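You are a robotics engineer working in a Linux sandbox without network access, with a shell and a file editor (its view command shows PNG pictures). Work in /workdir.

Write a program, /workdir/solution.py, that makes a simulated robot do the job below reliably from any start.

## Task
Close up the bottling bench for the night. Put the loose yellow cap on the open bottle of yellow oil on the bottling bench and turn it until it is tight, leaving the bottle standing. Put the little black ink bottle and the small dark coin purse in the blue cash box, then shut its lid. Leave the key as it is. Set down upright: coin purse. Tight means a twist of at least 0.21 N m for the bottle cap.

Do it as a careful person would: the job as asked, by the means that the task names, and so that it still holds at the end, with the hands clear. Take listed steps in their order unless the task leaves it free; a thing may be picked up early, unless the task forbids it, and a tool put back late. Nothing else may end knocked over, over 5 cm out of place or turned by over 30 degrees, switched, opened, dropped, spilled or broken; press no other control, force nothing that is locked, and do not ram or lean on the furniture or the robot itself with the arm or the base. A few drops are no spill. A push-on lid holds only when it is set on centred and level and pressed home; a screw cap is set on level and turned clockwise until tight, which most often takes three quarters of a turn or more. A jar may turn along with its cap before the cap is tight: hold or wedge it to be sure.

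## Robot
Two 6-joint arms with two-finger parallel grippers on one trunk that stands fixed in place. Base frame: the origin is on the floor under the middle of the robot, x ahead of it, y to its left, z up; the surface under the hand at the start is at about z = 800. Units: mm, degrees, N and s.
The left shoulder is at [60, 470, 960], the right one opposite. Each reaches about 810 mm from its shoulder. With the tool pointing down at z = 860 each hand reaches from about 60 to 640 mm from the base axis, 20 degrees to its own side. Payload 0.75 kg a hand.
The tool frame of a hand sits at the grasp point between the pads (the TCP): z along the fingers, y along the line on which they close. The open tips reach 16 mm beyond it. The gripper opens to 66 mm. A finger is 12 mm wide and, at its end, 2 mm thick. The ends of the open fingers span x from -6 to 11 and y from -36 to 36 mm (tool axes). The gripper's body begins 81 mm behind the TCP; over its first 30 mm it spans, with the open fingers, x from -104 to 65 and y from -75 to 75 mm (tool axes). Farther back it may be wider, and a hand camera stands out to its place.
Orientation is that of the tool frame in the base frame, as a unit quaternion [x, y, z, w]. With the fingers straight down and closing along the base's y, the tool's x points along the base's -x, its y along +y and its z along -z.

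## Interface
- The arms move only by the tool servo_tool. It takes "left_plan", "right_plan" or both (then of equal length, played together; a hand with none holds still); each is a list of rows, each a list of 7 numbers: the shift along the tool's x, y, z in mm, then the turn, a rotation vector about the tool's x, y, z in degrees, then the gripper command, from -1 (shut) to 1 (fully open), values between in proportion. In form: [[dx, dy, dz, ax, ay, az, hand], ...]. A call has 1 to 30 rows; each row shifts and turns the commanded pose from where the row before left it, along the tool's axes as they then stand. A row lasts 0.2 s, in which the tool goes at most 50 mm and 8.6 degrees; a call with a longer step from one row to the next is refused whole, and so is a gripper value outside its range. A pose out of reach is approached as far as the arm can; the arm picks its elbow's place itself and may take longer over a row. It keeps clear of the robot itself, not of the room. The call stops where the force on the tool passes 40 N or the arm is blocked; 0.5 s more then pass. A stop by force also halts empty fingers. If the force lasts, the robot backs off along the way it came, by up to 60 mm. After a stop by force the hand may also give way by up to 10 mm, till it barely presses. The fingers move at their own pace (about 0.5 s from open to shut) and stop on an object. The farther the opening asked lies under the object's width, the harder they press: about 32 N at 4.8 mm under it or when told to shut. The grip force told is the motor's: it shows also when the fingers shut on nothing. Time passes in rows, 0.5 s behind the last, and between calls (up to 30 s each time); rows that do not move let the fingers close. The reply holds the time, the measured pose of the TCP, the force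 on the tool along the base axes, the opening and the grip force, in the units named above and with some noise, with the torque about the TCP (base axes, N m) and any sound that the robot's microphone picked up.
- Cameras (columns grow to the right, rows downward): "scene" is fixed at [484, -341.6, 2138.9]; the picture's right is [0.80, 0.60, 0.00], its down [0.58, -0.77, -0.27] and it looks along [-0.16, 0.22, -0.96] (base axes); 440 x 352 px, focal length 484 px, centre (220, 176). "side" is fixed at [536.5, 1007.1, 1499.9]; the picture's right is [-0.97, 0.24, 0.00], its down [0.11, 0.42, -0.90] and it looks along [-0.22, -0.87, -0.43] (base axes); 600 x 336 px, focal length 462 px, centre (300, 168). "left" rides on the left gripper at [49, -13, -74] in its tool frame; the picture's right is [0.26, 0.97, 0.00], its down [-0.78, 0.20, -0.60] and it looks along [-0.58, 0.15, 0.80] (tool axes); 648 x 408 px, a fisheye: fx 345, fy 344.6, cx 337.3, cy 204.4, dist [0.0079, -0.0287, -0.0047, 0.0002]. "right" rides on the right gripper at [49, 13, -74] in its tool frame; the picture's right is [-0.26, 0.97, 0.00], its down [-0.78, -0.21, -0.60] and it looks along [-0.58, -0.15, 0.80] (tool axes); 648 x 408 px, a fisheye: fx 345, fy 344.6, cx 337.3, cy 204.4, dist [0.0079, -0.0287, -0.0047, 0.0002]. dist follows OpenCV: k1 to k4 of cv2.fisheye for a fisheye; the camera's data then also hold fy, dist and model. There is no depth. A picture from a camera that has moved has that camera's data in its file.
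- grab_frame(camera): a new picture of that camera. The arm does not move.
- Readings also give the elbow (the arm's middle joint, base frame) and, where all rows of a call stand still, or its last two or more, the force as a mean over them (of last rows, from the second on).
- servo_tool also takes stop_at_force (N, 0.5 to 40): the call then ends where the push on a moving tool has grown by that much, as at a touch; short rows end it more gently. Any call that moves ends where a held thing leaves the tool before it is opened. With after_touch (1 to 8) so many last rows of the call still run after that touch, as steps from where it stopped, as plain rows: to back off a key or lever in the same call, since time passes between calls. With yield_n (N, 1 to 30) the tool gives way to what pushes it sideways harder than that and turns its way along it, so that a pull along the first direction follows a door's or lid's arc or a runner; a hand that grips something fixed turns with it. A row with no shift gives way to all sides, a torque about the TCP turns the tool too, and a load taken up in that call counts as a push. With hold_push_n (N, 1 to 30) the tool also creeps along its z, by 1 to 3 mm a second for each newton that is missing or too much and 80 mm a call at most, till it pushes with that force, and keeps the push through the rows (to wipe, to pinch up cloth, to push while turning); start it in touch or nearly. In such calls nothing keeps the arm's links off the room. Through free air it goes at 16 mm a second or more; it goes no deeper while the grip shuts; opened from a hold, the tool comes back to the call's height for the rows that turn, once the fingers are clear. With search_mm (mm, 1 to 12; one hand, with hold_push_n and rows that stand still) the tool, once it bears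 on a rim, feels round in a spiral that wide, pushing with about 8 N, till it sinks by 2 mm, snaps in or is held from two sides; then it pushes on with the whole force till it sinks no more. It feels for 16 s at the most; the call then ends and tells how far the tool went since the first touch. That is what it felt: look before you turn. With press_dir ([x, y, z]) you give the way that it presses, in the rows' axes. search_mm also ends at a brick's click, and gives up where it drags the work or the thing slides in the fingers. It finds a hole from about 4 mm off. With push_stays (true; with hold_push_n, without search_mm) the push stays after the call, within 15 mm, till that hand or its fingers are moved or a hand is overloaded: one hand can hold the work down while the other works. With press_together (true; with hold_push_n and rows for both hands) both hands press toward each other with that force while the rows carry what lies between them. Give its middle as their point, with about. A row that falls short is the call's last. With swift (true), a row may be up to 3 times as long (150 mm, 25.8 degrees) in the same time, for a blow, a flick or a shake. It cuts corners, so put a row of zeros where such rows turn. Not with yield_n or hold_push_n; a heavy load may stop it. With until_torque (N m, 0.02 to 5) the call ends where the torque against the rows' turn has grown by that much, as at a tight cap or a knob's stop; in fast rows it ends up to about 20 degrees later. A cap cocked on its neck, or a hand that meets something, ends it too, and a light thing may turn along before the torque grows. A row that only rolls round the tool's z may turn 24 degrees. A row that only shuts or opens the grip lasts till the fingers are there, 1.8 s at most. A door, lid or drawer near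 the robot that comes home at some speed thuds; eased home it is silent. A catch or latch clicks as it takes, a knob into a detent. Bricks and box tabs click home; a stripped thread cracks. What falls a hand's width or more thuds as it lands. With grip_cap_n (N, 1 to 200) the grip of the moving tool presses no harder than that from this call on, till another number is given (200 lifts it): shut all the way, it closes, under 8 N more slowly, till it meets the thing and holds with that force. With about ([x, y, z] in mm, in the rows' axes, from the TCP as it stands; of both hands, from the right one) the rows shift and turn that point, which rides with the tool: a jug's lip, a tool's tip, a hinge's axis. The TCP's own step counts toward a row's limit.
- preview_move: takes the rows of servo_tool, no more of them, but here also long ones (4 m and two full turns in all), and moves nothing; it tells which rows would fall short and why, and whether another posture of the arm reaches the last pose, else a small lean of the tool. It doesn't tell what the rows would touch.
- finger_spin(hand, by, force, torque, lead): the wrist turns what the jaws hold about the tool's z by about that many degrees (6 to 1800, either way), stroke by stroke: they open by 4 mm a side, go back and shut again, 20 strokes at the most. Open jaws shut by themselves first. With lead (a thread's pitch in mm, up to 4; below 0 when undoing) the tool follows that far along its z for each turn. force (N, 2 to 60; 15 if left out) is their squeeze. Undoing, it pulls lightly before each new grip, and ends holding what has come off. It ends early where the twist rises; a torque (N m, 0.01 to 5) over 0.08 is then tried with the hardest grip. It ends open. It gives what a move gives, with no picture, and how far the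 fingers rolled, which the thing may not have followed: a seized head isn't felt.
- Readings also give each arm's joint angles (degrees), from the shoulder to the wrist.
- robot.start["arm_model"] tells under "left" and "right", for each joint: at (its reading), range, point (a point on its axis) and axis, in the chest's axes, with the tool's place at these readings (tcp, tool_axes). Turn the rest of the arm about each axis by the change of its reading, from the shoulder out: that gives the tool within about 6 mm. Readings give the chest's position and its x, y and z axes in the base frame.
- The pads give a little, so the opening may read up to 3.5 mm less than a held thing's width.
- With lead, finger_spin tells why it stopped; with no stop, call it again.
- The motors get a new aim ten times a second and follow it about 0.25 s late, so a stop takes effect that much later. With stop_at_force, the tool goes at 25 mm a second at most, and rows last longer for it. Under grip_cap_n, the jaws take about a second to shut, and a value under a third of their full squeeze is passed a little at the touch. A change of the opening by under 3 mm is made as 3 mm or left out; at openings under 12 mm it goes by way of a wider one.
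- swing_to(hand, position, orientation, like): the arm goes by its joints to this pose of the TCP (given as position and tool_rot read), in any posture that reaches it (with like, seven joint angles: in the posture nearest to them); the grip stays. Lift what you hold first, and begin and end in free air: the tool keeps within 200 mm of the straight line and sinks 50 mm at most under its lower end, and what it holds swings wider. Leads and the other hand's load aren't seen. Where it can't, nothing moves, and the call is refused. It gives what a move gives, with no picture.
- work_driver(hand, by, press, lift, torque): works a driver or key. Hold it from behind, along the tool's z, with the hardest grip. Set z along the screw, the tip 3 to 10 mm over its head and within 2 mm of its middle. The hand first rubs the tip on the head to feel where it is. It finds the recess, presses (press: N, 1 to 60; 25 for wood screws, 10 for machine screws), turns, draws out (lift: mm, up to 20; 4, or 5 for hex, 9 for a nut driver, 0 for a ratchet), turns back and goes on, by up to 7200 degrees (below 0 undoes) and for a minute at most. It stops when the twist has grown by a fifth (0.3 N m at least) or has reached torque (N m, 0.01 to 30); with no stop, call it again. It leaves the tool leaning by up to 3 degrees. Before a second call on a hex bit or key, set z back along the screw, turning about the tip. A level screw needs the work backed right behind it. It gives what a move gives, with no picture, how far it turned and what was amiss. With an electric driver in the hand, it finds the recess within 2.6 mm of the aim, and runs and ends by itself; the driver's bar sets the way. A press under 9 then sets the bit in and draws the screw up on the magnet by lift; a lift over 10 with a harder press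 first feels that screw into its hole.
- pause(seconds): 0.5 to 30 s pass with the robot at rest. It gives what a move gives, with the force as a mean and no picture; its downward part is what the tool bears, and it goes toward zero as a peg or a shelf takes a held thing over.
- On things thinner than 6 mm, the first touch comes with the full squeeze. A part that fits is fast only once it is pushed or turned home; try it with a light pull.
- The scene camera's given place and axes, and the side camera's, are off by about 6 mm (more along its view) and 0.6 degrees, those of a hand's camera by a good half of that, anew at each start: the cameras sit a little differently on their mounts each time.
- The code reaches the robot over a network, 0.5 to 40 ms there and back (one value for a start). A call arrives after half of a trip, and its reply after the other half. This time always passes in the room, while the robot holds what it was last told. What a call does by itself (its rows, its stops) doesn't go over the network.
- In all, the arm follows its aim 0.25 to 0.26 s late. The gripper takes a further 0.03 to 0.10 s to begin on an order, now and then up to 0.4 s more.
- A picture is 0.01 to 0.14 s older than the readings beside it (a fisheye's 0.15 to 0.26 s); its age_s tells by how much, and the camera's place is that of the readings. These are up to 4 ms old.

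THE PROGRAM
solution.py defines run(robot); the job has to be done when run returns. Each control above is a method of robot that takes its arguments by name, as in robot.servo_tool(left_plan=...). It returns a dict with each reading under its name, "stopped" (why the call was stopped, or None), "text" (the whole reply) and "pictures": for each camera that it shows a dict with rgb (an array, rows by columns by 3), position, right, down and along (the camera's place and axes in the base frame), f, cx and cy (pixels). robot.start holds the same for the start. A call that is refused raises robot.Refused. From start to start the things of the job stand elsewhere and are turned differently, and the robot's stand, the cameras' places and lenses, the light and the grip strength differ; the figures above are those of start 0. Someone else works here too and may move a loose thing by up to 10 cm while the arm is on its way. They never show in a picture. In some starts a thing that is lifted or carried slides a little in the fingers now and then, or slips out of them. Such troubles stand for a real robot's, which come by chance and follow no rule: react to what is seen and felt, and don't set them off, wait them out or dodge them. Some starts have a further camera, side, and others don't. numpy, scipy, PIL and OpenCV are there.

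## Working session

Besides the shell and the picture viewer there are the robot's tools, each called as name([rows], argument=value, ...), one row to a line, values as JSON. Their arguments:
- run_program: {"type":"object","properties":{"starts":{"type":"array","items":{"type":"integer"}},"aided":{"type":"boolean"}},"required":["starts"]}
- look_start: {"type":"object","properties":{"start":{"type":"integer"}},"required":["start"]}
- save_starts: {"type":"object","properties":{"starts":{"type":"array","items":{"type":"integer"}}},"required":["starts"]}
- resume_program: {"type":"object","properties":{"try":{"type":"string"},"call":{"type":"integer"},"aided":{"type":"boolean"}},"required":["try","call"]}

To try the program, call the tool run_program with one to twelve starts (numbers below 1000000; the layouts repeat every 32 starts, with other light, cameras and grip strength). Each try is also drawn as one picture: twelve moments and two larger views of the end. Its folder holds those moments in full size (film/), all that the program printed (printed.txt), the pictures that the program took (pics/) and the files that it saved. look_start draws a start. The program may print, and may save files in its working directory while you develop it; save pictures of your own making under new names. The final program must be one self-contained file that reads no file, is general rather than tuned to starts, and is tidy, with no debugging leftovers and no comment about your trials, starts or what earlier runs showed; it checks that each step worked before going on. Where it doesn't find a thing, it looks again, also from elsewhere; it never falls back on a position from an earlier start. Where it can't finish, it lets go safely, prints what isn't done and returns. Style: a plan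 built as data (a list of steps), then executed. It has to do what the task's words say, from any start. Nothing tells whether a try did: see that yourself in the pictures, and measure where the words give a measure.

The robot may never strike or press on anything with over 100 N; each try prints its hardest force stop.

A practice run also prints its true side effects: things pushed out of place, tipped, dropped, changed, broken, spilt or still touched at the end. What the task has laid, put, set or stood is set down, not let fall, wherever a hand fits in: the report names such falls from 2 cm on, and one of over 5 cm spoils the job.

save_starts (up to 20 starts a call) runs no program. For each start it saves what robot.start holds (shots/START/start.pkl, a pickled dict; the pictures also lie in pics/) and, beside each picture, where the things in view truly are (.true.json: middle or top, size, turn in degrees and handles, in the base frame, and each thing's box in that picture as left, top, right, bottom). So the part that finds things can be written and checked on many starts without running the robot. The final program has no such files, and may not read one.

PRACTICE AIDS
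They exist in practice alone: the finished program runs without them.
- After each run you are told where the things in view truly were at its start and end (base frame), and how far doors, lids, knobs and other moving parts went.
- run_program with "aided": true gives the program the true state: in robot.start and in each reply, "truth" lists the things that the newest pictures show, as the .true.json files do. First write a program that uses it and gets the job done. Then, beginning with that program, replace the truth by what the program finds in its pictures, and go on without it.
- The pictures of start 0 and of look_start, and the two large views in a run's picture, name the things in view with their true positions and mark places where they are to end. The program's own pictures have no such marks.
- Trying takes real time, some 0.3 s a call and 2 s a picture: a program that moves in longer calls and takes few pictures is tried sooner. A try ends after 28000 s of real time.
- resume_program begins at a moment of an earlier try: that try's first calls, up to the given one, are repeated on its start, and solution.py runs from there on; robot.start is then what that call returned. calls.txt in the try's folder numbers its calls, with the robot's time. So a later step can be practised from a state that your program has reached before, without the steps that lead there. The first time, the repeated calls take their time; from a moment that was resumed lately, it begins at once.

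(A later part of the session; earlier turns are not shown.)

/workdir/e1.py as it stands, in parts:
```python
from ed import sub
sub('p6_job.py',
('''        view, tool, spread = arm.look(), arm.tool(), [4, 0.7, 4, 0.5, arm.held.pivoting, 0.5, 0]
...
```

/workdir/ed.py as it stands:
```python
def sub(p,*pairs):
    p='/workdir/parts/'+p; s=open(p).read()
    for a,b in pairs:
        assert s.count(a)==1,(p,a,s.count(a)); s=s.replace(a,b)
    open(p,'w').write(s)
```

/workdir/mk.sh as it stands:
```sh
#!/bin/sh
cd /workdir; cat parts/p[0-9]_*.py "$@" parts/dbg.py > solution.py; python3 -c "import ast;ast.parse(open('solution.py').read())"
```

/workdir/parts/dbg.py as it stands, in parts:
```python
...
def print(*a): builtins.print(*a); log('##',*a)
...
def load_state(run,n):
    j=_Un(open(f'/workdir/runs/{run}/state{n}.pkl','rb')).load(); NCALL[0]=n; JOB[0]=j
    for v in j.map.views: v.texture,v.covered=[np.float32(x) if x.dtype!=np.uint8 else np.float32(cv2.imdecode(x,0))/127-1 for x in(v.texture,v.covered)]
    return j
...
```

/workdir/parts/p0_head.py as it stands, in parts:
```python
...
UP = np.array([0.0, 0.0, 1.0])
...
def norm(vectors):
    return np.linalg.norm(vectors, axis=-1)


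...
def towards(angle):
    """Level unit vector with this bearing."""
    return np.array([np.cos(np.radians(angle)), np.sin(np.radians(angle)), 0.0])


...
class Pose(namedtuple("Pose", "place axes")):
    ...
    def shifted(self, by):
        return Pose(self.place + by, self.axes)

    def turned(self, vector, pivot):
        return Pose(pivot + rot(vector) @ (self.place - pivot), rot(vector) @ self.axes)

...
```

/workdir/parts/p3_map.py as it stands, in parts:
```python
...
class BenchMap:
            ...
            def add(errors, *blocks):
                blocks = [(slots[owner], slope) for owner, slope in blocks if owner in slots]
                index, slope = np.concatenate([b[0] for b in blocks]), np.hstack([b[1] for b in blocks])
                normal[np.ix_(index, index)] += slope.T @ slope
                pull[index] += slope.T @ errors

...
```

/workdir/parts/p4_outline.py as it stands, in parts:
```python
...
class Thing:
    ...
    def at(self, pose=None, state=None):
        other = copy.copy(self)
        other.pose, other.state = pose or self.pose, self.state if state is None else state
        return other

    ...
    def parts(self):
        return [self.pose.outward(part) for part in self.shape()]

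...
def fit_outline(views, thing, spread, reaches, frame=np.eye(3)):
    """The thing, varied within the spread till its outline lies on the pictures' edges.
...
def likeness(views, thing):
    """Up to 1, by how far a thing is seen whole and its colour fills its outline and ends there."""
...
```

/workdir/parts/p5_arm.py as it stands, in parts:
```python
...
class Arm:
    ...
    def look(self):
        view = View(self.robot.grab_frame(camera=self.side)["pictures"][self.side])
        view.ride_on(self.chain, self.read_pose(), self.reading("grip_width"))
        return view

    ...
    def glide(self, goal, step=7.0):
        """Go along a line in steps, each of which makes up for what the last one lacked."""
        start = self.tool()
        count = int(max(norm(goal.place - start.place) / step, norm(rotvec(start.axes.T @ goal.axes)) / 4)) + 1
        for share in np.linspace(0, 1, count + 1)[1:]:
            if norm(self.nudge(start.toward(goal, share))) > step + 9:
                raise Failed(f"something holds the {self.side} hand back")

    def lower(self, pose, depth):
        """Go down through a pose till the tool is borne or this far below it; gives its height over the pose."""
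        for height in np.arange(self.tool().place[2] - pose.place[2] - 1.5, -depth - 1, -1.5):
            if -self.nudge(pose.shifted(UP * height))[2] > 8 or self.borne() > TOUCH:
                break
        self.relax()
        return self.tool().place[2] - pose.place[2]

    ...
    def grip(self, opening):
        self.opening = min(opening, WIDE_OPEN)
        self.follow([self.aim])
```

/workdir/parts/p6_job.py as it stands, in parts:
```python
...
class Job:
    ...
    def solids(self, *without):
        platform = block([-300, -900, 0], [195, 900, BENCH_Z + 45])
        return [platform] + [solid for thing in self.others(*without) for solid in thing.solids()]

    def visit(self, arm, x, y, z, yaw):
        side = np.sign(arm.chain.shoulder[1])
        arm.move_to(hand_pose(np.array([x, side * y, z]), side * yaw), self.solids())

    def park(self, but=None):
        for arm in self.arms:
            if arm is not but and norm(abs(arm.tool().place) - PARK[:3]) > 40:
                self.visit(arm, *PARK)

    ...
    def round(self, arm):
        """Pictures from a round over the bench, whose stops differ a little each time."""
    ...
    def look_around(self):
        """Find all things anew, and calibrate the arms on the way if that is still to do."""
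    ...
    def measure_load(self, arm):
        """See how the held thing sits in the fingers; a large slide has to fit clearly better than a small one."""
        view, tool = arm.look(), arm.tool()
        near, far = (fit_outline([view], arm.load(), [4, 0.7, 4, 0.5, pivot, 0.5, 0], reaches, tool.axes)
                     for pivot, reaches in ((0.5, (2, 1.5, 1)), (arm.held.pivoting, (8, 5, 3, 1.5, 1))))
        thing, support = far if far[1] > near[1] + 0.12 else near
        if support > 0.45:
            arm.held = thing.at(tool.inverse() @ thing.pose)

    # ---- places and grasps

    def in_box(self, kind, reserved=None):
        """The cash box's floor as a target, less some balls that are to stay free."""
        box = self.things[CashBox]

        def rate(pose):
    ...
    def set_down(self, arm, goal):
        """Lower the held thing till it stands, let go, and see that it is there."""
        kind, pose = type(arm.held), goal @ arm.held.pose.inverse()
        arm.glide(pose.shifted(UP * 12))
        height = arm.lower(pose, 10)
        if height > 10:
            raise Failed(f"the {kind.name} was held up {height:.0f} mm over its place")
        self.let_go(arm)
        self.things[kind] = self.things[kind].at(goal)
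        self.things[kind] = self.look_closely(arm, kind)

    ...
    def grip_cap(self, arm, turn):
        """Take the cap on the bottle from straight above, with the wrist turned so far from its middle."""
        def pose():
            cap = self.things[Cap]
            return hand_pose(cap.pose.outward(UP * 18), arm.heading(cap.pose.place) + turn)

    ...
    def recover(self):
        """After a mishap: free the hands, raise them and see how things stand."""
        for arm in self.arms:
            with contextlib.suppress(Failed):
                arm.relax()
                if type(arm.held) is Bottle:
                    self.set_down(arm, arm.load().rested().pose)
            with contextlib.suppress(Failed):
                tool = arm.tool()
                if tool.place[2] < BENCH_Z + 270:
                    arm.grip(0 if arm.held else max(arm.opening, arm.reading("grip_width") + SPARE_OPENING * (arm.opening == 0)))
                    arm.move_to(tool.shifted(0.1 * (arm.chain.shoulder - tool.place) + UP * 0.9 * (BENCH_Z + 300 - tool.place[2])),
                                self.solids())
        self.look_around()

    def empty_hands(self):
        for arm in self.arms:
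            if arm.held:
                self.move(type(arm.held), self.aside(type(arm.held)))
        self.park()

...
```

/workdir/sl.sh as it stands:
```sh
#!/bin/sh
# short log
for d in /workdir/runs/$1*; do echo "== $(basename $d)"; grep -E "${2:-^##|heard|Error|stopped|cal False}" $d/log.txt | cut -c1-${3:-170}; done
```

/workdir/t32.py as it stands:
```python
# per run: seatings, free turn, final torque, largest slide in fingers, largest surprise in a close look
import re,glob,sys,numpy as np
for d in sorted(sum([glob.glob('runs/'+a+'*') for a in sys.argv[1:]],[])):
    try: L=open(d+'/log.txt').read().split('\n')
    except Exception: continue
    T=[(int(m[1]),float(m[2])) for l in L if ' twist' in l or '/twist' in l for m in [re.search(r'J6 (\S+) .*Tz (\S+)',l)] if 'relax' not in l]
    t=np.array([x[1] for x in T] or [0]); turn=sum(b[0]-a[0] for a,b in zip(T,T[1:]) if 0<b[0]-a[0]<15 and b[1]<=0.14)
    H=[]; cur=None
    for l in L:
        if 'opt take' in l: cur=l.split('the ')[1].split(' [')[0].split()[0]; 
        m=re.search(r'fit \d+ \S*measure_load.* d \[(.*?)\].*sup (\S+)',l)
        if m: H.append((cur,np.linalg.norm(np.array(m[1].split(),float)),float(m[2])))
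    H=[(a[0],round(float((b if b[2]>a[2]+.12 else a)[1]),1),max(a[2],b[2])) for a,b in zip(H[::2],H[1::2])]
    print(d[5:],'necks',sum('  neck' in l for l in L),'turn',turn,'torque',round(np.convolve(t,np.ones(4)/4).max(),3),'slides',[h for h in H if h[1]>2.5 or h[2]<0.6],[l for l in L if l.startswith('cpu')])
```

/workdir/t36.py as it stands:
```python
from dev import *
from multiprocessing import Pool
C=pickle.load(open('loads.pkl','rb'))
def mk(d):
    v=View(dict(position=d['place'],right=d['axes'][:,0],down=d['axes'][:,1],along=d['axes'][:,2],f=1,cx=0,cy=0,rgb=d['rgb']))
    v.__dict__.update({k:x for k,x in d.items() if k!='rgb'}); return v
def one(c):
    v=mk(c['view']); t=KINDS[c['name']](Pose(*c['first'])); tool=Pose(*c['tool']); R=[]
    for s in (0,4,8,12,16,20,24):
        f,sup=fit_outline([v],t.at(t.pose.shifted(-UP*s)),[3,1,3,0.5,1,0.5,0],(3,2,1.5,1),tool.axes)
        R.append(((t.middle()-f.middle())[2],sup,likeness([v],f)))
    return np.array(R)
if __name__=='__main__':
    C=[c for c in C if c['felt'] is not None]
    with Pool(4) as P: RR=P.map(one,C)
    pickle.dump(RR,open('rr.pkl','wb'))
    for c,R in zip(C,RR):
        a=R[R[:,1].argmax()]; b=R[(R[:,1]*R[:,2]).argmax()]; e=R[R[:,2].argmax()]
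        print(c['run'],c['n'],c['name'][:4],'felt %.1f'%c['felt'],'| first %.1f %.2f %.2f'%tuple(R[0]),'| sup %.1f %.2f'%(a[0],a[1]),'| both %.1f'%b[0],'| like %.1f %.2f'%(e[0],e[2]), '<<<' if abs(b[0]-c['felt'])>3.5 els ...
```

```bash
cd /workdir && python3 - <<'E'
from t36 import *
RR=pickle.load(open('rr.pkl','rb'))
for c,R in zip(C,RR):
    old=R[int(R[1,3]>R[0,3]+.12)]; S=R[:,3]+R[:,4]; S[0]+=.15; new=R[S.argmax()]
    if norm(old[:3]-new[:3])>1 or S.argmax(): print(c['run'],c['n'],c['name'][:4],c['felt'] and round(c['felt'],1),S.argmax(),'old',old,'new',new)
E
python3 - <<'E'
import sys; sys.path.insert(0,'/workdir')
from ed import sub
sub('p6_job.py',
('''        """See how the held thing sits in the fingers; a large slide has to fit clearly better than a small one."""
        view, tool = arm.look(), arm.tool()
        near, far = (fit_outline([view], arm.load(), [4, 0.7, 4, 0.5, pivot, 0.5, 0], reaches, tool.axes)
                     for pivot, reaches in ((0.5, (2, 1.5, 1)), (arm.held.pivoting, (8, 5, 3, 1.5, 1))))
        thing, support = far if far[1] > near[1] + 0.12 else near
        if support > 0.45:
''','''        """See how the held thing sits in the fingers; a large slide has to fit clearly better than a small one."""
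        view, tool, load = arm.look(), arm.tool(), arm.load()
        height = np.ptp(np.vstack(load.parts())[:, 2])

        def fit(slide, pivoting, reaches, credit=0.0):
            thing, support = fit_outline([view], load.at(load.pose.shifted(-UP * slide * height)),
                                         [4, 0.7, 4, 0.5, pivoting, 0.5, 0], reaches, tool.axes)
            return support + likeness([view], thing) + credit, support, thing

        fits = [fit(0, 0.5, (2, 1.5, 1), 0.15), fit(0, load.pivoting, (8, 5, 3, 1.5, 1))]
        fits += [fit(slide, load.pivoting, (3, 2, 1.5, 1)) for slide in (0.1, 0.2, 0.3, 0.4, 0.5)]
        _, support, thing = max(fits, key=lambda each: each[0])
        if support > 0.42:
'''),
('''        height = arm.lower(pose, 10)
        if height > 10:
''','''        height = arm.lower(pose, 15)
        if height > 18:
'''),
('''        """After a mishap: free the hands, raise them and see how things stand."""
''','''        """After a mishap: raise the hands, put down what they hold and see how things stand."""
'''),
('''                                self.solids())
        self.look_around()
''','''                                self.solids())
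        with contextlib.suppress(Failed):
            self.empty_hands()
        self.look_around()
'''))
E
```

```text
026_start94 45 coin 7.1 2 old [-3.13  1.94 -6.14  0.79  0.58] new [-3.07  2.05 -6.05  0.83  0.58]
027_start66 22 bott None 5 old [-0.01  0.43  1.66  0.99  0.5 ] new [0.1  0.47 1.9  1.   0.51]
029_start83 35 ink  2.9 3 old [-0.33 -0.03 -3.44  0.97  0.24] new [-0.31 -0.04 -3.46  0.97  0.24]
030_start85 34 ink  None 0 old [-0.45  1.15  2.2   0.97  0.4 ] new [ 0.22  1.88 -1.7   0.84  0.41]
033_start123 53 coin 11.5 4 old [-1.9   1.22 -4.04  0.45  0.54] new [ -0.75   1.52 -13.02   0.66   0.72]
033_start123 71 coin None 2 old [0.75 1.87 1.4  0.54 0.58] new [  4.59   0.36 -15.12   0.68   0.66]
033_start123 72 coin 17.2 6 old [-0.22 -0.13 -4.52  0.33  0.48] new [  1.09   0.05 -22.74   0.58   0.75]
033_start123 90 coin None 6 old [-2.01  0.19  2.12  0.47  0.41] new [ -1.18  -1.17 -25.61   0.44   0.6 ]
033_start124 30 bott None 6 old [-0.43  0.26  0.1   1.    0.45] new [-0.47  0.26  0.03  1.    0.45]
```

```bash
cd /workdir && cat > parts/exp10.py <<'E'


_done=set(); _rng=[None]
def _upset(name,kind,size,when=lambda *a:True):
    f=getattr(Job,name)
    @functools.wraps(f)
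    def g(j,*a):
        if (name,kind) not in _done and when(*a):
            _rng[0]=_rng[0] or np.random.default_rng(int(j.robot.start['left_position'][1]*10))
            _done.add((name,kind)); t=j.things[kind]; d=towards(_rng[0].uniform(90,270))*_rng[0].uniform(*size)
            j.things[kind]=t.at(t.pose.shifted(d).turned(UP*_rng[0].uniform(-25,25),t.pose.place+d)); print('upset',kind.name,np.round(d))
        return f(j,*a)
    setattr(Job,name,g)
_upset('pick',Cap,(20,90),lambda k,*a:k is Cap); _upset('sight_neck',Bottle,(20,90)); _upset('pick',Ink,(20,90),lambda k,*a:k is Ink); _upset('pick',Purse,(20,60),lambda k,*a:k is Purse)
E
./mk.sh parts/exp10.py
```

```text
(no output)
```

run_program(starts=[123,104,105], aided=true)

```text
start 123: the program ran to its end; ended at 1158 s after 773 calls; force stops 0; side effects: none; picture: runs/034_start123/film.png
truly, at the start (base frame, mm): oil bottle middle [528.0, -232.0, 912.0], turned 88.0 degrees; coin purse middle [361.0, 220.0, 832.0], turned 113.0 degrees; cash box top [413.0, 48.0, 804.0], turned -166.0 degrees; ink bottle middle [500.0, 230.0, 824.0], turned -90.0 degrees; cash box lid middle [434.0, -36.0, 945.0], turned to 76.0 degrees (shut 0.0, open 105.0); cash box key middle [387.0, 133.0, 830.0], turned to 90.0 degrees (shut 0.0, open 90.0); cash box middle [413.0, 48.0, 829.0], turned -166.0 degrees; lid middle [500.0, 230.0, 845.0], turned -90.0 degrees; clear key middle [592.0, 66.0, 817.0], slid to -0.0 (shut 0.0, open 2.0)
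truly, at the end (base frame, mm): oil bottle middle [528.0, -231.0, 912.0], turned 73.0 degrees; coin purse middle [465.0, 84.0, 836.0], turned 96.0 degrees; cash box top [413.0, 48.0, 804.0], turned -166.0 degrees; ink bottle middle [360.0, 63.0, 828.0], turned 56.0 degrees; cash box lid middle [413.0, 49.0, 877.0], turned to -0.0 degrees (shut 0.0, open 105.0); bottle cap middle [528.0, -231.0, 1020.0], turned 133.0 degrees; bottle cap middle [640.0, 420.0, 1020.0], turned 30.0 degrees
truly, parts that move: cash box lid turns from 0 (shut) to 105 (open) degrees: 76 at the start, -0 to 76 on the way, -0 at the end; cash box key turns from 0 (shut) to 90 (open) degrees: 90 at the start, 90 to 90 on the way, 90 at the end; clear key slides from 0 (shut) to 2 (open) mm: -0 at the start, -0 to -0 on the way, -0 at the end; ink pad lid turns from 0 (shut) to 150 (open) degrees: -0 at the start, -0 to -0 on the way, -0 at the end; plus key slides from 0 (shut) to 2 (open) mm: -0 at the start, -0 to -0 on the way, -0 at the end; minus key slides from 0 (shut) to 2 (open) mm: -0 at the start, -0 to -0 on the way, -0 at the end; kitchen scale tare button slides from 0 (shut) to 2 (open) mm: -0 at the start, -0 to -0 on the way, -0 at the end; 1 key slides from 0 (shut) to 2 (open) mm: -0 at the start, -0 to -0 on the way, -0 at the end
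upset bottle cap [-27. -23.   0.]
Trying to set the cap on: the bottle cap is not seen where it should be.
upset oil bottle [-41.  11.   0.]
Trying to set the cap on: the bottle's mouth is not seen where it should be.
upset ink bottle [-9. 50.  0.]
Trying to stow the ink: the ink bottle is not seen where it should be.
upset coin purse [-30.  -8.   0.]
Trying to stow the purse: the coin purse is not seen where it should be.
The bench is closed up.

start 104: the program ran to its end; ended at 1196 s after 744 calls; force stops 0; side effects: none; picture: runs/034_start104/film.png
truly, at the start (base frame, mm): oil bottle middle [344.0, -317.0, 912.0], turned 52.0 degrees; coin purse middle [478.0, 302.0, 832.0], turned -151.0 degrees; cash box top [389.0, 49.0, 804.0], turned 10.0 degrees; ink bottle middle [500.0, 230.0, 824.0], turned -90.0 degrees; cash box lid middle [375.0, 134.0, 945.0], turned to 76.0 degrees (shut 0.0, open 105.0); cash box middle [389.0, 49.0, 829.0], turned 10.0 degrees; cash box key middle [408.0, -38.0, 830.0], turned to 90.0 degrees (shut 0.0, open 90.0); lid middle [500.0, 230.0, 845.0], turned -90.0 degrees; bottle cap middle [420.0, -300.0, 807.0], turned -90.0 degrees; clear key middle [592.0, 66.0, 817.0], slid to -0.0 (shut 0.0, open 2.0); 0 key middle [592.0, 42.0, 817.0], slid to -0.0 (shut 0.0, open 2.0); equals key middle [592.0, 18.0, 817.0], slid to -0.0 (shut 0.0, open 2.0)
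truly, at the end (base frame, mm): oil bottle middle [345.0, -318.0, 912.0], turned 47.0 degrees; coin purse middle [324.0, 47.0, 836.0], turned 146.0 degrees; cash box top [389.0, 49.0, 804.0], turned 10.0 degrees; ink bottle middle [419.0, 42.0, 828.0], turned 135.0 degrees; cash box lid middle [389.0, 48.0, 877.0], turned to -0.0 degrees (shut 0.0, open 105.0); bottle cap middle [345.0, -318.0, 1020.0], turned 161.0 degrees; bottle cap middle [640.0, 420.0, 1020.0], turned 30.0 degrees
truly, parts that move: cash box lid turns from 0 (shut) to 105 (open) degrees: 76 at the start, -0 to 105 on the way, -0 at the end; cash box key turns from 0 (shut) to 90 (open) degrees: 90 at the start, 90 to 90 on the way, 90 at the end; clear key slides from 0 (shut) to 2 (open) mm: -0 at the start, -0 to -0 on the way, -0 at the end; 0 key slides from 0 (shut) to 2 (open) mm: -0 at the start, -0 to -0 on the way, -0 at the end; equals key slides from 0 (shut) to 2 (open) mm: -0 at the start, -0 to -0 on the way, -0 at the end; ink pad lid turns from 0 (shut) to 150 (open) degrees: -0 at the start, -0 to -0 on the way, -0 at the end; kitchen scale tare button slides from 0 (shut) to 2 (open) mm: -0 at the start, -0 to -0 on the way, -0 at the end; 1 key slides from 0 (shut) to 2 (open) mm: -0 at the start, -0 to -0 on the way, -0 at the end
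upset bottle cap [-19.  20.   0.]
Trying to set the cap on: the bottle cap is not seen where it should be.
upset oil bottle [-32. -66.   0.]
Trying to set the cap on: the bottle's mouth is not seen where it should be.
upset ink bottle [-61.  -9.   0.]
Trying to clear the way into the box: the ink bottle is not seen where it should be.
upset coin purse [-36. -16.   0.]
Trying to stow the purse: the coin purse is not seen where it should be.
The bench is closed up.

start 105: the program ran to its end; ended at 1081 s after 667 calls; force stops 0; side effects: none; picture: runs/034_start105/film.png
truly, at the start (base frame, mm): oil bottle middle [380.0, -243.0, 912.0], turned -117.0 degrees; coin purse middle [488.0, 334.0, 832.0], turned -44.0 degrees; cash box top [489.0, 81.0, 804.0], turned 81.0 degrees; ink bottle middle [550.0, 280.0, 824.0], turned -90.0 degrees; cash box lid middle [404.0, 95.0, 945.0], turned to 76.0 degrees (shut 0.0, open 105.0); cash box middle [489.0, 81.0, 829.0], turned 81.0 degrees; lid middle [550.0, 280.0, 845.0], turned -90.0 degrees; bottle cap middle [470.0, -250.0, 807.0], turned -90.0 degrees; cash box key middle [577.0, 71.0, 830.0], turned to 90.0 degrees (shut 0.0, open 90.0)
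truly, at the end (base frame, mm): oil bottle middle [378.0, -248.0, 912.0], turned -133.0 degrees; coin purse middle [505.0, 138.0, 836.0], turned -63.0 degrees; cash box top [489.0, 79.0, 804.0], turned 81.0 degrees; ink bottle middle [484.0, 78.0, 828.0], turned 91.0 degrees; cash box lid middle [490.0, 79.0, 877.0], turned to -0.0 degrees (shut 0.0, open 105.0); bottle cap middle [378.0, -248.0, 1020.0], turned 146.0 degrees
truly, parts that move: cash box lid turns from 0 (shut) to 105 (open) degrees: 76 at the start, -0 to 105 on the way, -0 at the end; cash box key turns from 0 (shut) to 90 (open) degrees: 90 at the start, 90 to 90 on the way, 90 at the end; kitchen scale tare button slides from 0 (shut) to 2 (open) mm: -0 at the start, -0 to -0 on the way, -0 at the end; clear key slides from 0 (shut) to 2 (open) mm: -0 at the start, -0 to -0 on the way, -0 at the end; 1 key slides from 0 (shut) to 2 (open) mm: -0 at the start, -0 to -0 on the way, -0 at the end; 0 key slides from 0 (shut) to 2 (open) mm: -0 at the start, -0 to -0 on the way, -0 at the end; 4 key slides from 0 (shut) to 2 (open) mm: -0 at the start, -0 to -0 on the way, -0 at the end; plus key slides from 0 (shut) to 2 (open) mm: -0 at the start, -0 to -0 on the way, -0 at the end
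upset bottle cap [-24.  12.   0.]
Trying to set the cap on: the bottle cap is not seen where it should be.
upset oil bottle [-32.  -9.   0.]
Trying to set the cap on: the bottle's mouth is not seen where it should be.
upset ink bottle [-48. -45.   0.]
Trying to stow the ink: the ink bottle is not seen where it should be.
upset coin purse [-9. 20.  0.]
Trying to stow the purse: the coin purse is not seen where it should be.
The bench is closed up.
```

```bash
cd /workdir && grep -l "left the" runs/*/log.txt runs/*/printed.txt | xargs -n1 dirname | sort -u | while read d; do echo "== $d"; grep -m1 -B6 -A3 "left the" $d/log.txt | cut -c1-190; done; ./sl.sh 034 "heard" 160
```

```text
== runs/023_start7
  fit 18 confirm/refine oil bottle [ 501.4 -215.1  800. ] d [1.1 3.2 0. ] yaw 0 tilt 0.0 state 148.9 sup 0.8
  refine oil bottle [ 501.36 -215.14  800.  ] 148.92 0.42
52 r pick/settle [ 503.3 -214.9 1027.8] lag [  5   0 -14] J6 -7 F [23 12  7] Tz -0.05 w 43.0 
53 r pick/grip [ 502.9 -215.  1027.8] lag [  5   0 -14] J6 -7 F [23 12  7] Tz -0.08 w 25.0 
54 r pick/glide [ 501.  -215.6 1030.8] lag [  3   0 -17] J6 -7 F [ -8  -6 -12] Tz 0.03 w 25.0 oil[497 -219 915 98 0]
55 r pick/glide [ 501.8 -214.7 1039.1] lag [  1   0 -12] J6 -7 F [-11  -6 -11] Tz -0.01 w 25.0 oil[499 -217 923 98 1]
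56 r pick/glide [ 502.3 -214.1 1044.8] lag [0 0 0] J6 -7 F [ 0 -1  0] Tz 0.04 w 0.0 oil[501 -217 912 98 0] stopped in row 3 (right hand): the held thing left the tool; the commanded pose is 
## Trying to bring the bottle in reach: stopped in row 3 (right hand): the held thing left the tool; the commanded pose is now the measured one.
57 r recover/sweep [ 502.1 -214.2 1044.8] lag [ 0  0 -5] J6 -7 F [ 3  2 -1] Tz -0.05 w 0.0 
58 r recover/grip [ 502.1 -214.2 1044.8] lag [ 0  0 -5] J6 -7 F [ 3  3 -1] Tz 0.0 w 13.9 
== runs/033_start123
  saved 559
STEP stow coin purse 
  fit 90 carry/measure_load coin purse [ 254.9  504.  1123.2] d [-2.   0.2  2.1] yaw 1 tilt 12.6 state 0.0 sup 0.47
  fit 90 carry/measure_load coin purse [ 253.7  504.  1124.1] d [-3.1  0.3  3. ] yaw 1 tilt 12.2 state 0.0 sup 0.52
  held [2.6  1.9  8.78] [ 12.61   0.27 -55.89]
  opt put the coin purse down [ 59.1  -24.12 -91.8 ] [23. 22.]
561 l move_to/sweep [ 383.9  293.3 1051.7] lag [0 0 0] J6 55 F [-5  2 -4] Tz 0.07 w 0.0  heard: thud, thud stopped in row 16 (left hand): the held thing left the tool; the commanded pose is 
## Trying to stow the purse: stopped in row 16 (left hand): the held thing left the tool; the commanded pose is now the measured one.
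562 r recover/relax [ 253.  -489.6 1160.7] lag [1 5 0] J6 -7 F [ -8  -1 -10] Tz 0.06 w 65.6 
563 l recover/relax [ 384.1  293.3 1051.7] lag [ 0  0 -1] J6 55 F [ 6 -1  3] Tz -0.11 w 0.0 
== 034_start104
721 l shut_lid/glide [273.8 -33.8 898.9] lag [ 2  1 -6] J6 -148 F [ 0 10 -2] Tz -0.24 w 66.0 lid[-0.0] heard: thud
== 034_start105
645 l shut_lid/glide [578.  195.5 896.7] lag [  0  -3 -12] J6 151 F [16 -4 -1] Tz -0.03 w 66.1 lid[-0.0] heard: thud
== 034_start123
754 l shut_lid/glide [365.7 120.8 901.7] lag [-3  0 -6] J6 -35 F [ 9 -8 -7] Tz 0.32 w 66.0 lid[-0.0] heard: thud
```

```bash
cd /workdir && ./mk.sh; cp -r parts old/parts_034; df -h /workdir | tail -1; du -sh runs
```

```text
/dev/vda        252G   15G   67G  18% /
13G	runs
```

run_program(starts=[128,130,131,132,134])

```text
start 128: the program ran to its end; ended at 662 s after 413 calls; force stops 0; side effects: none; picture: runs/035_start128/film.png
truly, at the start (base frame, mm): oil bottle middle [343.0, -203.0, 912.0], turned -93.0 degrees; coin purse middle [278.0, 117.0, 832.0], turned -82.0 degrees; cash box top [410.0, 20.0, 804.0], turned -90.0 degrees; ink bottle middle [450.0, 230.0, 824.0], turned -90.0 degrees; cash box lid middle [497.0, 20.0, 945.0], turned to 76.0 degrees (shut 0.0, open 105.0); cash box key middle [321.0, 16.0, 830.0], turned to 90.0 degrees (shut 0.0, open 90.0); cash box middle [411.0, 20.0, 829.0], turned -90.0 degrees; lid middle [450.0, 230.0, 845.0], turned -90.0 degrees; bottle cap middle [370.0, -300.0, 807.0], turned -90.0 degrees; clear key middle [542.0, 66.0, 817.0], slid to -0.0 (shut 0.0, open 2.0); 0 key middle [542.0, 42.0, 817.0], slid to -0.0 (shut 0.0, open 2.0); equals key middle [542.0, 18.0, 817.0], slid to -0.0 (shut 0.0, open 2.0);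 kitchen scale tare button middle [551.0, 162.0, 819.0], slid to -0.0 (shut 0.0, open 2.0); plus key middle [542.0, -6.0, 817.0], slid to -0.0 (shut 0.0, open 2.0); 1 key middle [565.0, 66.0, 817.0], slid to -0.0 (shut 0.0, open 2.0); 2 key middle [565.0, 42.0, 817.0], slid to -0.0 (shut 0.0, open 2.0)
truly, at the end (base frame, mm): oil bottle middle [345.0, -203.0, 912.0], turned -108.0 degrees; coin purse middle [389.0, 84.0, 836.0], turned -38.0 degrees; cash box top [411.0, 20.0, 804.0], turned -90.0 degrees; ink bottle middle [395.0, -24.0, 828.0], turned -16.0 degrees; cash box lid middle [410.0, 20.0, 877.0], turned to -0.0 degrees (shut 0.0, open 105.0); bottle cap middle [345.0, -203.0, 1020.0], turned 26.0 degrees; bottle cap middle [590.0, 420.0, 1020.0], turned 30.0 degrees; empty bottle middle [590.0, 420.0, 912.0], turned 30.0 degrees
truly, parts that move: cash box lid turns from 0 (shut) to 105 (open) degrees: 76 at the start, -0 to 76 on the way, -0 at the end; cash box key turns from 0 (shut) to 90 (open) degrees: 90 at the start, 90 to 90 on the way, 90 at the end; clear key slides from 0 (shut) to 2 (open) mm: -0 at the start, -0 to -0 on the way, -0 at the end; 0 key slides from 0 (shut) to 2 (open) mm: -0 at the start, -0 to -0 on the way, -0 at the end; equals key slides from 0 (shut) to 2 (open) mm: -0 at the start, -0 to -0 on the way, -0 at the end; kitchen scale tare button slides from 0 (shut) to 2 (open) mm: -0 at the start, -0 to -0 on the way, -0 at the end; plus key slides from 0 (shut) to 2 (open) mm: -0 at the start, -0 to -0 on the way, -0 at the end; 1 key slides from 0 (shut) to 2 (open) mm: -0 at the start, -0 to -0 on the way, -0 at the end
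The bench is closed up.

start 130: the program ran to its end; ended at 671 s after 414 calls; force stops 0; side effects: none; picture: runs/035_start130/film.png
truly, at the start (base frame, mm): oil bottle middle [287.0, -323.0, 912.0], turned -159.0 degrees; coin purse middle [400.0, 275.0, 832.0], turned -99.0 degrees; cash box top [371.0, -20.0, 804.0], turned -80.0 degrees; ink bottle middle [450.0, 180.0, 824.0], turned -90.0 degrees; cash box lid middle [456.0, -5.0, 945.0], turned to 76.0 degrees (shut 0.0, open 105.0); cash box key middle [285.0, -40.0, 830.0], turned to 90.0 degrees (shut 0.0, open 90.0); cash box middle [371.0, -20.0, 829.0], turned -80.0 degrees; lid middle [450.0, 180.0, 845.0], turned -90.0 degrees; bottle cap middle [370.0, -350.0, 807.0], turned -90.0 degrees; plus key middle [542.0, -56.0, 817.0], slid to -0.0 (shut 0.0, open 2.0); equals key middle [542.0, -32.0, 817.0], slid to -0.0 (shut 0.0, open 2.0); index card middle [570.0, -180.0, 800.0], turned -81.0 degrees; minus key middle [565.0, -56.0, 817.0], slid to -0.0 (shut 0.0, open 2.0); 0 key middle [542.0, -8.0, 817.0], slid to -0.0 (shut 0.0, open 2.0); 3 key middle [565.0, -32.0, 817.0], slid to -0.0 (shut 0.0, open 2.0); kitchen scale tare button middle [551.0, 112.0, 819.0], slid to -0.0 (shut 0.0, open 2.0)
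truly, at the end (base frame, mm): oil bottle middle [288.0, -326.0, 912.0], turned 178.0 degrees; coin purse middle [336.0, 35.0, 836.0], turned 3.0 degrees; cash box top [372.0, -20.0, 804.0], turned -79.0 degrees; ink bottle middle [369.0, -58.0, 828.0], turned 38.0 degrees; cash box lid middle [370.0, -20.0, 877.0], turned to -0.0 degrees (shut 0.0, open 105.0); bottle cap middle [288.0, -326.0, 1020.0], turned 125.0 degrees; bottle cap middle [590.0, 370.0, 1020.0], turned 30.0 degrees; empty bottle middle [590.0, 370.0, 912.0], turned 30.0 degrees
truly, parts that move: cash box lid turns from 0 (shut) to 105 (open) degrees: 76 at the start, -0 to 76 on the way, -0 at the end; cash box key turns from 0 (shut) to 90 (open) degrees: 90 at the start, 90 to 90 on the way, 90 at the end; plus key slides from 0 (shut) to 2 (open) mm: -0 at the start, -0 to -0 on the way, -0 at the end; equals key slides from 0 (shut) to 2 (open) mm: -0 at the start, -0 to -0 on the way, -0 at the end; minus key slides from 0 (shut) to 2 (open) mm: -0 at the start, -0 to -0 on the way, -0 at the end; 0 key slides from 0 (shut) to 2 (open) mm: -0 at the start, -0 to -0 on the way, -0 at the end; 3 key slides from 0 (shut) to 2 (open) mm: -0 at the start, -0 to -0 on the way, -0 at the end; kitchen scale tare button slides from 0 (shut) to 2 (open) mm: -0 at the start, -0 to -0 on the way, -0 at the end
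The bench is closed up.

start 131: the program ran to its end; ended at 749 s after 454 calls; force stops 0; side effects: none; picture: runs/035_start131/film.png
truly, at the start (base frame, mm): oil bottle middle [362.0, -218.0, 912.0], turned -14.0 degrees; coin purse middle [337.0, 247.0, 832.0], turned -158.0 degrees; cash box top [418.0, -45.0, 804.0], turned -8.0 degrees; ink bottle middle [500.0, 180.0, 824.0], turned -90.0 degrees; cash box lid middle [429.0, 41.0, 945.0], turned to 76.0 degrees (shut 0.0, open 105.0); cash box key middle [410.0, -133.0, 830.0], turned to 90.0 degrees (shut 0.0, open 90.0); cash box middle [418.0, -45.0, 829.0], turned -8.0 degrees; lid middle [500.0, 180.0, 845.0], turned -90.0 degrees; bottle cap middle [420.0, -350.0, 807.0], turned -90.0 degrees; plus key middle [591.0, -56.0, 817.0], slid to -0.0 (shut 0.0, open 2.0); kitchen scale tare button middle [601.0, 112.0, 819.0], slid to -0.0 (shut 0.0, open 2.0); clear key middle [592.0, 16.0, 817.0], slid to -0.0 (shut 0.0, open 2.0)
truly, at the end (base frame, mm): oil bottle middle [361.0, -219.0, 912.0], turned -35.0 degrees; coin purse middle [356.0, -19.0, 836.0], turned -176.0 degrees; cash box top [418.0, -45.0, 804.0], turned -8.0 degrees; ink bottle middle [416.0, -52.0, 828.0], turned 46.0 degrees; cash box lid middle [418.0, -47.0, 877.0], turned to -0.0 degrees (shut 0.0, open 105.0); bottle cap middle [361.0, -219.0, 1020.0], turned 141.0 degrees; bottle cap middle [640.0, 370.0, 1020.0], turned 30.0 degrees
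truly, parts that move: cash box lid turns from 0 (shut) to 105 (open) degrees: 76 at the start, -0 to 105 on the way, -0 at the end; cash box key turns from 0 (shut) to 90 (open) degrees: 90 at the start, 90 to 90 on the way, 90 at the end; plus key slides from 0 (shut) to 2 (open) mm: -0 at the start, -0 to -0 on the way, -0 at the end; kitchen scale tare button slides from 0 (shut) to 2 (open) mm: -0 at the start, -0 to -0 on the way, -0 at the end; clear key slides from 0 (shut) to 2 (open) mm: -0 at the start, -0 to -0 on the way, -0 at the end; ink pad lid turns from 0 (shut) to 150 (open) degrees: -0 at the start, -0 to -0 on the way, -0 at the end; minus key slides from 0 (shut) to 2 (open) mm: -0 at the start, -0 to -0 on the way, -0 at the end; equals key slides from 0 (shut) to 2 (open) mm: -0 at the start, -0 to -0 on the way, -0 at the end
The bench is closed up.

start 132: the program ran to its end; ended at 661 s after 423 calls; force stops 1, the hardest at 40 N; side effects: none; picture: runs/035_start132/film.png
truly, at the start (base frame, mm): oil bottle middle [439.0, -237.0, 912.0], turned 3.0 degrees; coin purse middle [380.0, 221.0, 832.0], turned 141.0 degrees; cash box top [403.0, -12.0, 804.0], turned -127.0 degrees; ink bottle middle [500.0, 230.0, 824.0], turned -90.0 degrees; cash box lid middle [472.0, -65.0, 945.0], turned to 76.0 degrees (shut 0.0, open 105.0); cash box key middle [330.0, 39.0, 830.0], turned to 90.0 degrees (shut 0.0, open 90.0); cash box middle [403.0, -12.0, 829.0], turned -127.0 degrees; lid middle [500.0, 230.0, 845.0], turned -90.0 degrees; bottle cap middle [420.0, -300.0, 807.0], turned -90.0 degrees; clear key middle [592.0, 66.0, 817.0], slid to -0.0 (shut 0.0, open 2.0); 0 key middle [592.0, 42.0, 817.0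], slid to -0.0 (shut 0.0, open 2.0)
truly, at the end (base frame, mm): oil bottle middle [435.0, -234.0, 912.0], turned -11.0 degrees; coin purse middle [420.0, 40.0, 836.0], turned -31.0 degrees; cash box top [403.0, -12.0, 804.0], turned -127.0 degrees; ink bottle middle [365.0, -34.0, 828.0], turned 120.0 degrees; cash box lid middle [402.0, -11.0, 877.0], turned to -0.0 degrees (shut 0.0, open 105.0); bottle cap middle [435.0, -234.0, 1020.0], turned 93.0 degrees; bottle cap middle [640.0, 420.0, 1020.0], turned 30.0 degrees
truly, parts that move: cash box lid turns from 0 (shut) to 105 (open) degrees: 76 at the start, -0 to 76 on the way, -0 at the end; cash box key turns from 0 (shut) to 90 (open) degrees: 90 at the start, 90 to 90 on the way, 90 at the end; clear key slides from 0 (shut) to 2 (open) mm: -0 at the start, -0 to -0 on the way, -0 at the end; 0 key slides from 0 (shut) to 2 (open) mm: -0 at the start, -0 to -0 on the way, -0 at the end; ink pad lid turns from 0 (shut) to 150 (open) degrees: -0 at the start, -0 to -0 on the way, -0 at the end; kitchen scale tare button slides from 0 (shut) to 2 (open) mm: -0 at the start, -0 to -0 on the way, -0 at the end; 1 key slides from 0 (shut) to 2 (open) mm: -0 at the start, -0 to -0 on the way, -0 at the end; 4 key slides from 0 (shut) to 2 (open) mm: -0 at the start, -0 to -0 on the way, -0 at the end
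The bench is closed up.

start 134: the program ran to its end; ended at 668 s after 392 calls; force stops 0; side effects: none; picture: runs/035_start134/film.png
truly, at the start (base frame, mm): oil bottle middle [389.0, -364.0, 912.0], turned 81.0 degrees; coin purse middle [373.0, 120.0, 832.0], turned 7.0 degrees; cash box top [444.0, -43.0, 804.0], turned -91.0 degrees; ink bottle middle [550.0, 180.0, 824.0], turned -90.0 degrees; cash box lid middle [531.0, -44.0, 945.0], turned to 76.0 degrees (shut 0.0, open 105.0); cash box key middle [355.0, -46.0, 830.0], turned to 90.0 degrees (shut 0.0, open 90.0); cash box middle [445.0, -43.0, 829.0], turned -91.0 degrees; bottle cap middle [470.0, -350.0, 807.0], turned -90.0 degrees; lid middle [550.0, 180.0, 845.0], turned -90.0 degrees
truly, at the end (base frame, mm): oil bottle middle [386.0, -365.0, 912.0], turned 69.0 degrees; coin purse middle [420.0, 17.0, 836.0], turned 156.0 degrees; cash box top [445.0, -43.0, 804.0], turned -91.0 degrees; ink bottle middle [436.0, -42.0, 828.0], turned -11.0 degrees; cash box lid middle [443.0, -43.0, 877.0], turned to -0.0 degrees (shut 0.0, open 105.0); bottle cap middle [386.0, -365.0, 1020.0], turned 151.0 degrees
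truly, parts that move: cash box lid turns from 0 (shut) to 105 (open) degrees: 76 at the start, -0 to 76 on the way, -0 at the end; cash box key turns from 0 (shut) to 90 (open) degrees: 90 at the start, 90 to 90 on the way, 90 at the end; plus key slides from 0 (shut) to 2 (open) mm: -0 at the start, -0 to -0 on the way, -0 at the end; minus key slides from 0 (shut) to 2 (open) mm: -0 at the start, -0 to -0 on the way, -0 at the end; ink pad lid turns from 0 (shut) to 150 (open) degrees: -0 at the start, -0 to -0 on the way, -0 at the end; equals key slides from 0 (shut) to 2 (open) mm: -0 at the start, -0 to -0 on the way, -0 at the end; kitchen scale tare button slides from 0 (shut) to 2 (open) mm: -0 at the start, -0 to -0 on the way, -0 at the end; times key slides from 0 (shut) to 2 (open) mm: -0 at the start, -0 to -0 on the way, -0 at the end
The bench is closed up.
```

```bash
cd /workdir && python3 t32.py 034 035 | cut -c1-200; grep -B1 "STEP return" runs/035_start130/log.txt; cat parts/exp9.py parts/exp8.py; grep twist runs/035_start130/log.txt | tail -18 | cut -c1-120; for d in runs/02[2-8]* runs/034*; do grep -o "oil\[[-0-9 ]*\]" $d/log.txt | awk -v d=$d '{gsub(/[]\[]/," "); if(NR==1)a=$5; b=$5} END{if(NR) printf "%s %d; ", substr(d,6), (b-a+540)%360-180}'; done
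```

```text
034_start104 necks 2 turn 307 torque 0.328 slides [('bottle', 6.2, 1.0), ('bottle', 10.4, 1.0), ('bottle', 3.2, 1.0), ('bottle', 6.0, 1.0), ('bottle', 5.2, 1.0), ('bottle', 8.7, 1.0), ('bottle', 5.3, 
034_start105 necks 2 turn 329 torque 0.315 slides [('bottle', 4.6, 0.94), ('bottle', 7.8, 1.0), ('bottle', 3.2, 1.0), ('bottle', 6.1, 1.0), ('bottle', 6.0, 0.99), ('bottle', 10.0, 0.99), ('bottle', 5.
034_start123 necks 2 turn 350 torque 0.302 slides [('bottle', 4.9, 1.0), ('bottle', 7.7, 1.0), ('bottle', 2.7, 1.0), ('bottle', 5.6, 1.0), ('bottle', 2.6, 0.98), ('bottle', 6.7, 0.98), ('bottle', 10.7
035_start128 necks 1 turn 330 torque 0.32 slides [('bottle', 3.9, 1.0), ('bottle', 7.1, 1.0), ('bottle', 6.3, 1.0), ('bottle', 3.2, 0.22), ('bottle', 3.1, 0.99), ('bottle', 5.9, 0.99), ('ink', 6.8, 0.
035_start130 necks 1 turn 350 torque 0.305 slides [('bottle', 5.5, 1.0), ('bottle', 9.1, 1.0), ('bottle', 5.2, 1.0), ('bottle', 9.9, 1.0), ('bottle', 4.2, 1.0), ('bottle', 7.1, 1.0), ('ink', 11.4, 0.8
035_start131 necks 1 turn 340 torque 0.32 slides [('bottle', 6.4, 0.85), ('bottle', 10.3, 0.96), ('bottle', 4.8, 0.96), ('bottle', 9.7, 0.91), ('bottle', 3.4, 1.0), ('bottle', 6.3, 1.0), ('ink', 3.2, 
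035_start132 necks 1 turn 352 torque 0.325 slides [('bottle', 7.1, 1.0), ('bottle', 11.8, 1.0), ('bottle', 4.1, 1.0), ('bottle', 8.8, 1.0), ('bottle', 4.3, 1.0), ('bottle', 7.1, 1.0), ('ink', 11.9, 0.
035_start134 necks 1 turn 330 torque 0.285 slides [('bottle', 5.5, 1.0), ('bottle', 9.6, 1.0), ('bottle', 5.3, 1.0), ('bottle', 10.0, 1.0), ('bottle', 4.7, 1.0), ('bottle', 7.6, 1.0), ('ink', 3.2, 1.0
  saved 208
STEP return_bottle 
PLAN=PLAN[:5]
def run(robot):
    j=load_state('020_start0',160)
    for a in j.arms: a.play=np.zeros(6)
    j.shut_lid()
182 r tighten_cap/twist [ 285.1 -323.1 1030.2] lag [1 1 9] J6 -119 F [ 2 -1 13] Tz 0.06 w 30.0 
183 r tighten_cap/twist [ 285.4 -323.1 1030.3] lag [ 2  1 10] J6 -109 F [-3 -3 11] Tz 0.08 w 29.7 
184 r tighten_cap/twist [ 285.4 -323.3 1030.1] lag [ 2  1 10] J6 -99 F [ 1  1 15] Tz 0.08 w 29.7 
185 r tighten_cap/twist [ 285.3 -323.3 1029.9] lag [ 2  1 11] J6 -89 F [ 2  1 16] Tz 0.04 w 29.7 
186 r tighten_cap/twist [ 285.3 -323.3 1029.8] lag [ 2  1 11] J6 -79 F [ 2 -1 17] Tz 0.05 w 29.7 
187 r tighten_cap/twist [ 285.1 -323.5 1029.5] lag [ 1  1 10] J6 -70 F [-3 -3 14] Tz 0.19 w 29.7 
188 r tighten_cap/twist [ 285.1 -323.5 1029.5] lag [ 3  2 15] J6 -67 F [ 3  3 28] Tz 0.21 w 29.7 
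189 r tighten_cap/twist [ 285.1 -323.5 1029.4] lag [ 3  2 15] J6 -64 F [-1 -1 22] Tz 0.25 w 29.7 
190 r tighten_cap/twist [ 285.  -323.6 1029.4] lag [ 3  2 17] J6 -61 F [ 5  2 30] Tz 0.32 w 29.4 
191 r tighten_cap/twist [ 284.8 -323.8 1028.7] lag [ 2  1 16] J6 -58 F [ 0  0 27] Tz 0.28 w 29.4 
192 r tighten_cap/twist [ 284.8 -324.  1028.3] lag [ 2  1 16] J6 -55 F [-3 -2 25] Tz 0.3 w 29.4 
193 r tighten_cap/twist [ 284.6 -324.  1028. ] lag [ 2  1 15] J6 -52 F [ 1 -2 24] Tz 0.3 w 29.4 
194 r tighten_cap/twist [ 284.4 -324.3 1027.6] lag [ 2  2 16] J6 -49 F [ 1  0 27] Tz 0.32 w 29.4 
195 r tighten_cap/twist [ 284.5 -324.8 1027.2] lag [ 2  1 16] J6 -46 F [ 0  0 26] Tz 0.29 w 29.4 
196 r tighten_cap/twist [ 284.4 -325.  1026.8] lag [ 2  1 16] J6 -43 F [-2 -2 24] Tz 0.31 w 29.4 
197 r tighten_cap/twist [ 284.4 -325.  1026.4] lag [ 3  2 16] J6 -40 F [ 0  0 27] Tz 0.22 w 29.4 
198 r tighten_cap/twist [ 284.2 -325.2 1025.9] lag [ 2  1 16] J6 -37 F [ 0  0 25] Tz 0.32 w 29.4 
199 r twist/relax [ 284.2 -325.1 1026.1] lag [0 0 0] J6 -37 F [3 3 7] Tz 0.02 w 29.4 
022_start30 -22; 022_start5 0; 022_start6 -7; 022_start7 -13; 023_start36 -19; 023_start37 0; 023_start40 -6; 023_start48 -21; 023_start61 -28; 023_start7 47; 024_start48 0; 025_start37 -1; 025_start48 -33; 025_start61 -8; 025_start7 -76; 026_start70 -12; 026_start71 -27; 026_start93 -11; 026_start94 -25; 027_start66 -30; 027_start67 -10; 027_start73 -21; 027_start74 -12; 028_start75 -16; 028_start76 -23; 028_start77 -4; 028_start78 -14; 034_start104 -5; 034_start105 -16; 034_start123 -15; 
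```

```bash
cd /workdir && grep twist runs/035_start134/log.txt | tail -18 | cut -c1-120; sed -i 's/^    H=\[(a\[0\].*/    H=[(g[0][0],round(float(g[0][1]),1),g[0][2]) for g in [H[i:i+7] for i in range(0,len(H),7)]]/' t32.py; cat > parts/exp11.py <<'E'


def run(robot):
    j=load_state('035_start130',208); a=j.arms[0]
    j.grip_cap(a,100); p=a.tool(); a.glide(p.shifted(UP*8)); a.glide(p.shifted(UP*8).turned(-UP*70,p.place)); a.lower(p.turned(-UP*70,p.place),10); a.grip(45); a.glide(a.tool().shifted(UP*45)); j.park()
E
./mk.sh parts/exp11.py
```

```text
181 r tighten_cap/twist [ 386.  -365.  1029.7] lag [0 0 9] J6 -142 F [-3 -1 11] Tz -0.02 w 30.1 
182 r tighten_cap/twist [ 385.9 -364.9 1029.7] lag [ 0  0 11] J6 -132 F [ 3  0 15] Tz 0.08 w 30.1 
183 r tighten_cap/twist [ 385.8 -365.1 1029.6] lag [ 0  0 11] J6 -122 F [-4 -2 12] Tz 0.06 w 30.1 
184 r tighten_cap/twist [ 385.9 -365.  1029.5] lag [ 0  0 12] J6 -112 F [ 0 -2 15] Tz 0.1 w 30.1 
185 r tighten_cap/twist [ 386.1 -364.9 1029.4] lag [ 1  1 12] J6 -102 F [ 6  1 21] Tz 0.07 w 30.1 
186 r tighten_cap/twist [ 386.2 -365.  1029.3] lag [ 0  0 11] J6 -93 F [-4 -2 12] Tz 0.15 w 30.1 
187 r tighten_cap/twist [ 386.3 -365.  1029.2] lag [ 2  1 18] J6 -90 F [ 2  0 24] Tz 0.2 w 30.1 
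188 r tighten_cap/twist [ 386.3 -365.1 1029.1] lag [ 2  1 20] J6 -87 F [ 3  0 26] Tz 0.21 w 30.1 
189 r tighten_cap/twist [ 386.2 -365.1 1028.8] lag [ 2  2 21] J6 -84 F [-1  0 27] Tz 0.26 w 30.1 
190 r tighten_cap/twist [ 386.2 -365.5 1028.6] lag [ 2  1 21] J6 -81 F [ 0  1 24] Tz 0.22 w 30.1 
191 r tighten_cap/twist [ 386.2 -365.6 1028.4] lag [ 2  1 22] J6 -79 F [-1  0 25] Tz 0.27 w 30.1 
192 r tighten_cap/twist [ 385.9 -366.  1028. ] lag [ 2  1 22] J6 -75 F [-3  0 25] Tz 0.23 w 30.1 
193 r tighten_cap/twist [ 385.7 -366.2 1027.6] lag [ 2  0 22] J6 -73 F [-3 -1 24] Tz 0.31 w 30.1 
194 r tighten_cap/twist [ 385.9 -365.9 1027.3] lag [ 3  1 23] J6 -69 F [ 0 -1 26] Tz 0.33 w 30.1 
195 r tighten_cap/twist [ 385.9 -365.9 1026.3] lag [ 3  1 23] J6 -66 F [ 0 -1 28] Tz 0.15 w 29.8 
196 r tighten_cap/twist [ 385.8 -366.1 1025.3] lag [ 3  1 21] J6 -63 F [ 2  3 28] Tz 0.21 w 29.8 
197 r tighten_cap/twist [ 385.9 -366.5 1024.8] lag [ 3  0 21] J6 -60 F [ 3  2 28] Tz 0.24 w 29.4 
198 r twist/relax [ 385.9 -366.4 1025.1] lag [ 0  0 -1] J6 -61 F [13  4 11] Tz -0.02 w 29.4 
```

resume_program(try="035_start130", call=208, aided=true)

```text
start 130: the program ran to its end; ended at 368 s after 52 calls; force stops 0; side effects: none; picture: runs/036_start130/film.png
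truly, at the start (base frame, mm): oil bottle middle [287.0, -323.0, 912.0], turned -159.0 degrees; coin purse middle [400.0, 275.0, 832.0], turned -99.0 degrees; cash box top [371.0, -20.0, 804.0], turned -80.0 degrees; ink bottle middle [450.0, 180.0, 824.0], turned -90.0 degrees; cash box lid middle [456.0, -5.0, 945.0], turned to 76.0 degrees (shut 0.0, open 105.0); cash box key middle [285.0, -40.0, 830.0], turned to 90.0 degrees (shut 0.0, open 90.0); cash box middle [371.0, -20.0, 829.0], turned -80.0 degrees; lid middle [450.0, 180.0, 845.0], turned -90.0 degrees; bottle cap middle [370.0, -350.0, 807.0], turned -90.0 degrees; plus key middle [542.0, -56.0, 817.0], slid to -0.0 (shut 0.0, open 2.0); equals key middle [542.0, -32.0, 817.0], slid to -0.0 (shut 0.0, open 2.0); index card middle [570.0, -180.0, 800.0], turned -81.0 degrees; minus key middle [565.0, -56.0, 817.0], slid to -0.0 (shut 0.0, open 2.0); 0 key middle [542.0, -8.0, 817.0], slid to -0.0 (shut 0.0, open 2.0); 3 key middle [565.0, -32.0, 817.0], slid to -0.0 (shut 0.0, open 2.0); kitchen scale tare button middle [551.0, 112.0, 819.0], slid to -0.0 (shut 0.0, open 2.0)
truly, at the end (base frame, mm): oil bottle middle [289.0, -326.0, 912.0], turned 109.0 degrees; coin purse middle [400.0, 275.0, 832.0], turned -99.0 degrees; cash box top [371.0, -20.0, 804.0], turned -80.0 degrees; ink bottle middle [450.0, 180.0, 824.0], turned -90.0 degrees; cash box lid middle [456.0, -5.0, 945.0], turned to 76.0 degrees (shut 0.0, open 105.0); bottle cap middle [289.0, -326.0, 1020.0], turned 56.0 degrees; bottle cap middle [590.0, 370.0, 1020.0], turned 30.0 degrees; empty bottle middle [590.0, 370.0, 912.0], turned 30.0 degrees
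truly, parts that move: cash box lid turns from 0 (shut) to 105 (open) degrees: 76 at the start, 76 to 76 on the way, 76 at the end; cash box key turns from 0 (shut) to 90 (open) degrees: 90 at the start, 90 to 90 on the way, 90 at the end; plus key slides from 0 (shut) to 2 (open) mm: -0 at the start, -0 to -0 on the way, -0 at the end; equals key slides from 0 (shut) to 2 (open) mm: -0 at the start, -0 to -0 on the way, -0 at the end; minus key slides from 0 (shut) to 2 (open) mm: -0 at the start, -0 to -0 on the way, -0 at the end; 0 key slides from 0 (shut) to 2 (open) mm: -0 at the start, -0 to -0 on the way, -0 at the end; 3 key slides from 0 (shut) to 2 (open) mm: -0 at the start, -0 to -0 on the way, -0 at the end; kitchen scale tare button slides from 0 (shut) to 2 (open) mm: -0 at the start, -0 to -0 on the way, -0 at the end
```

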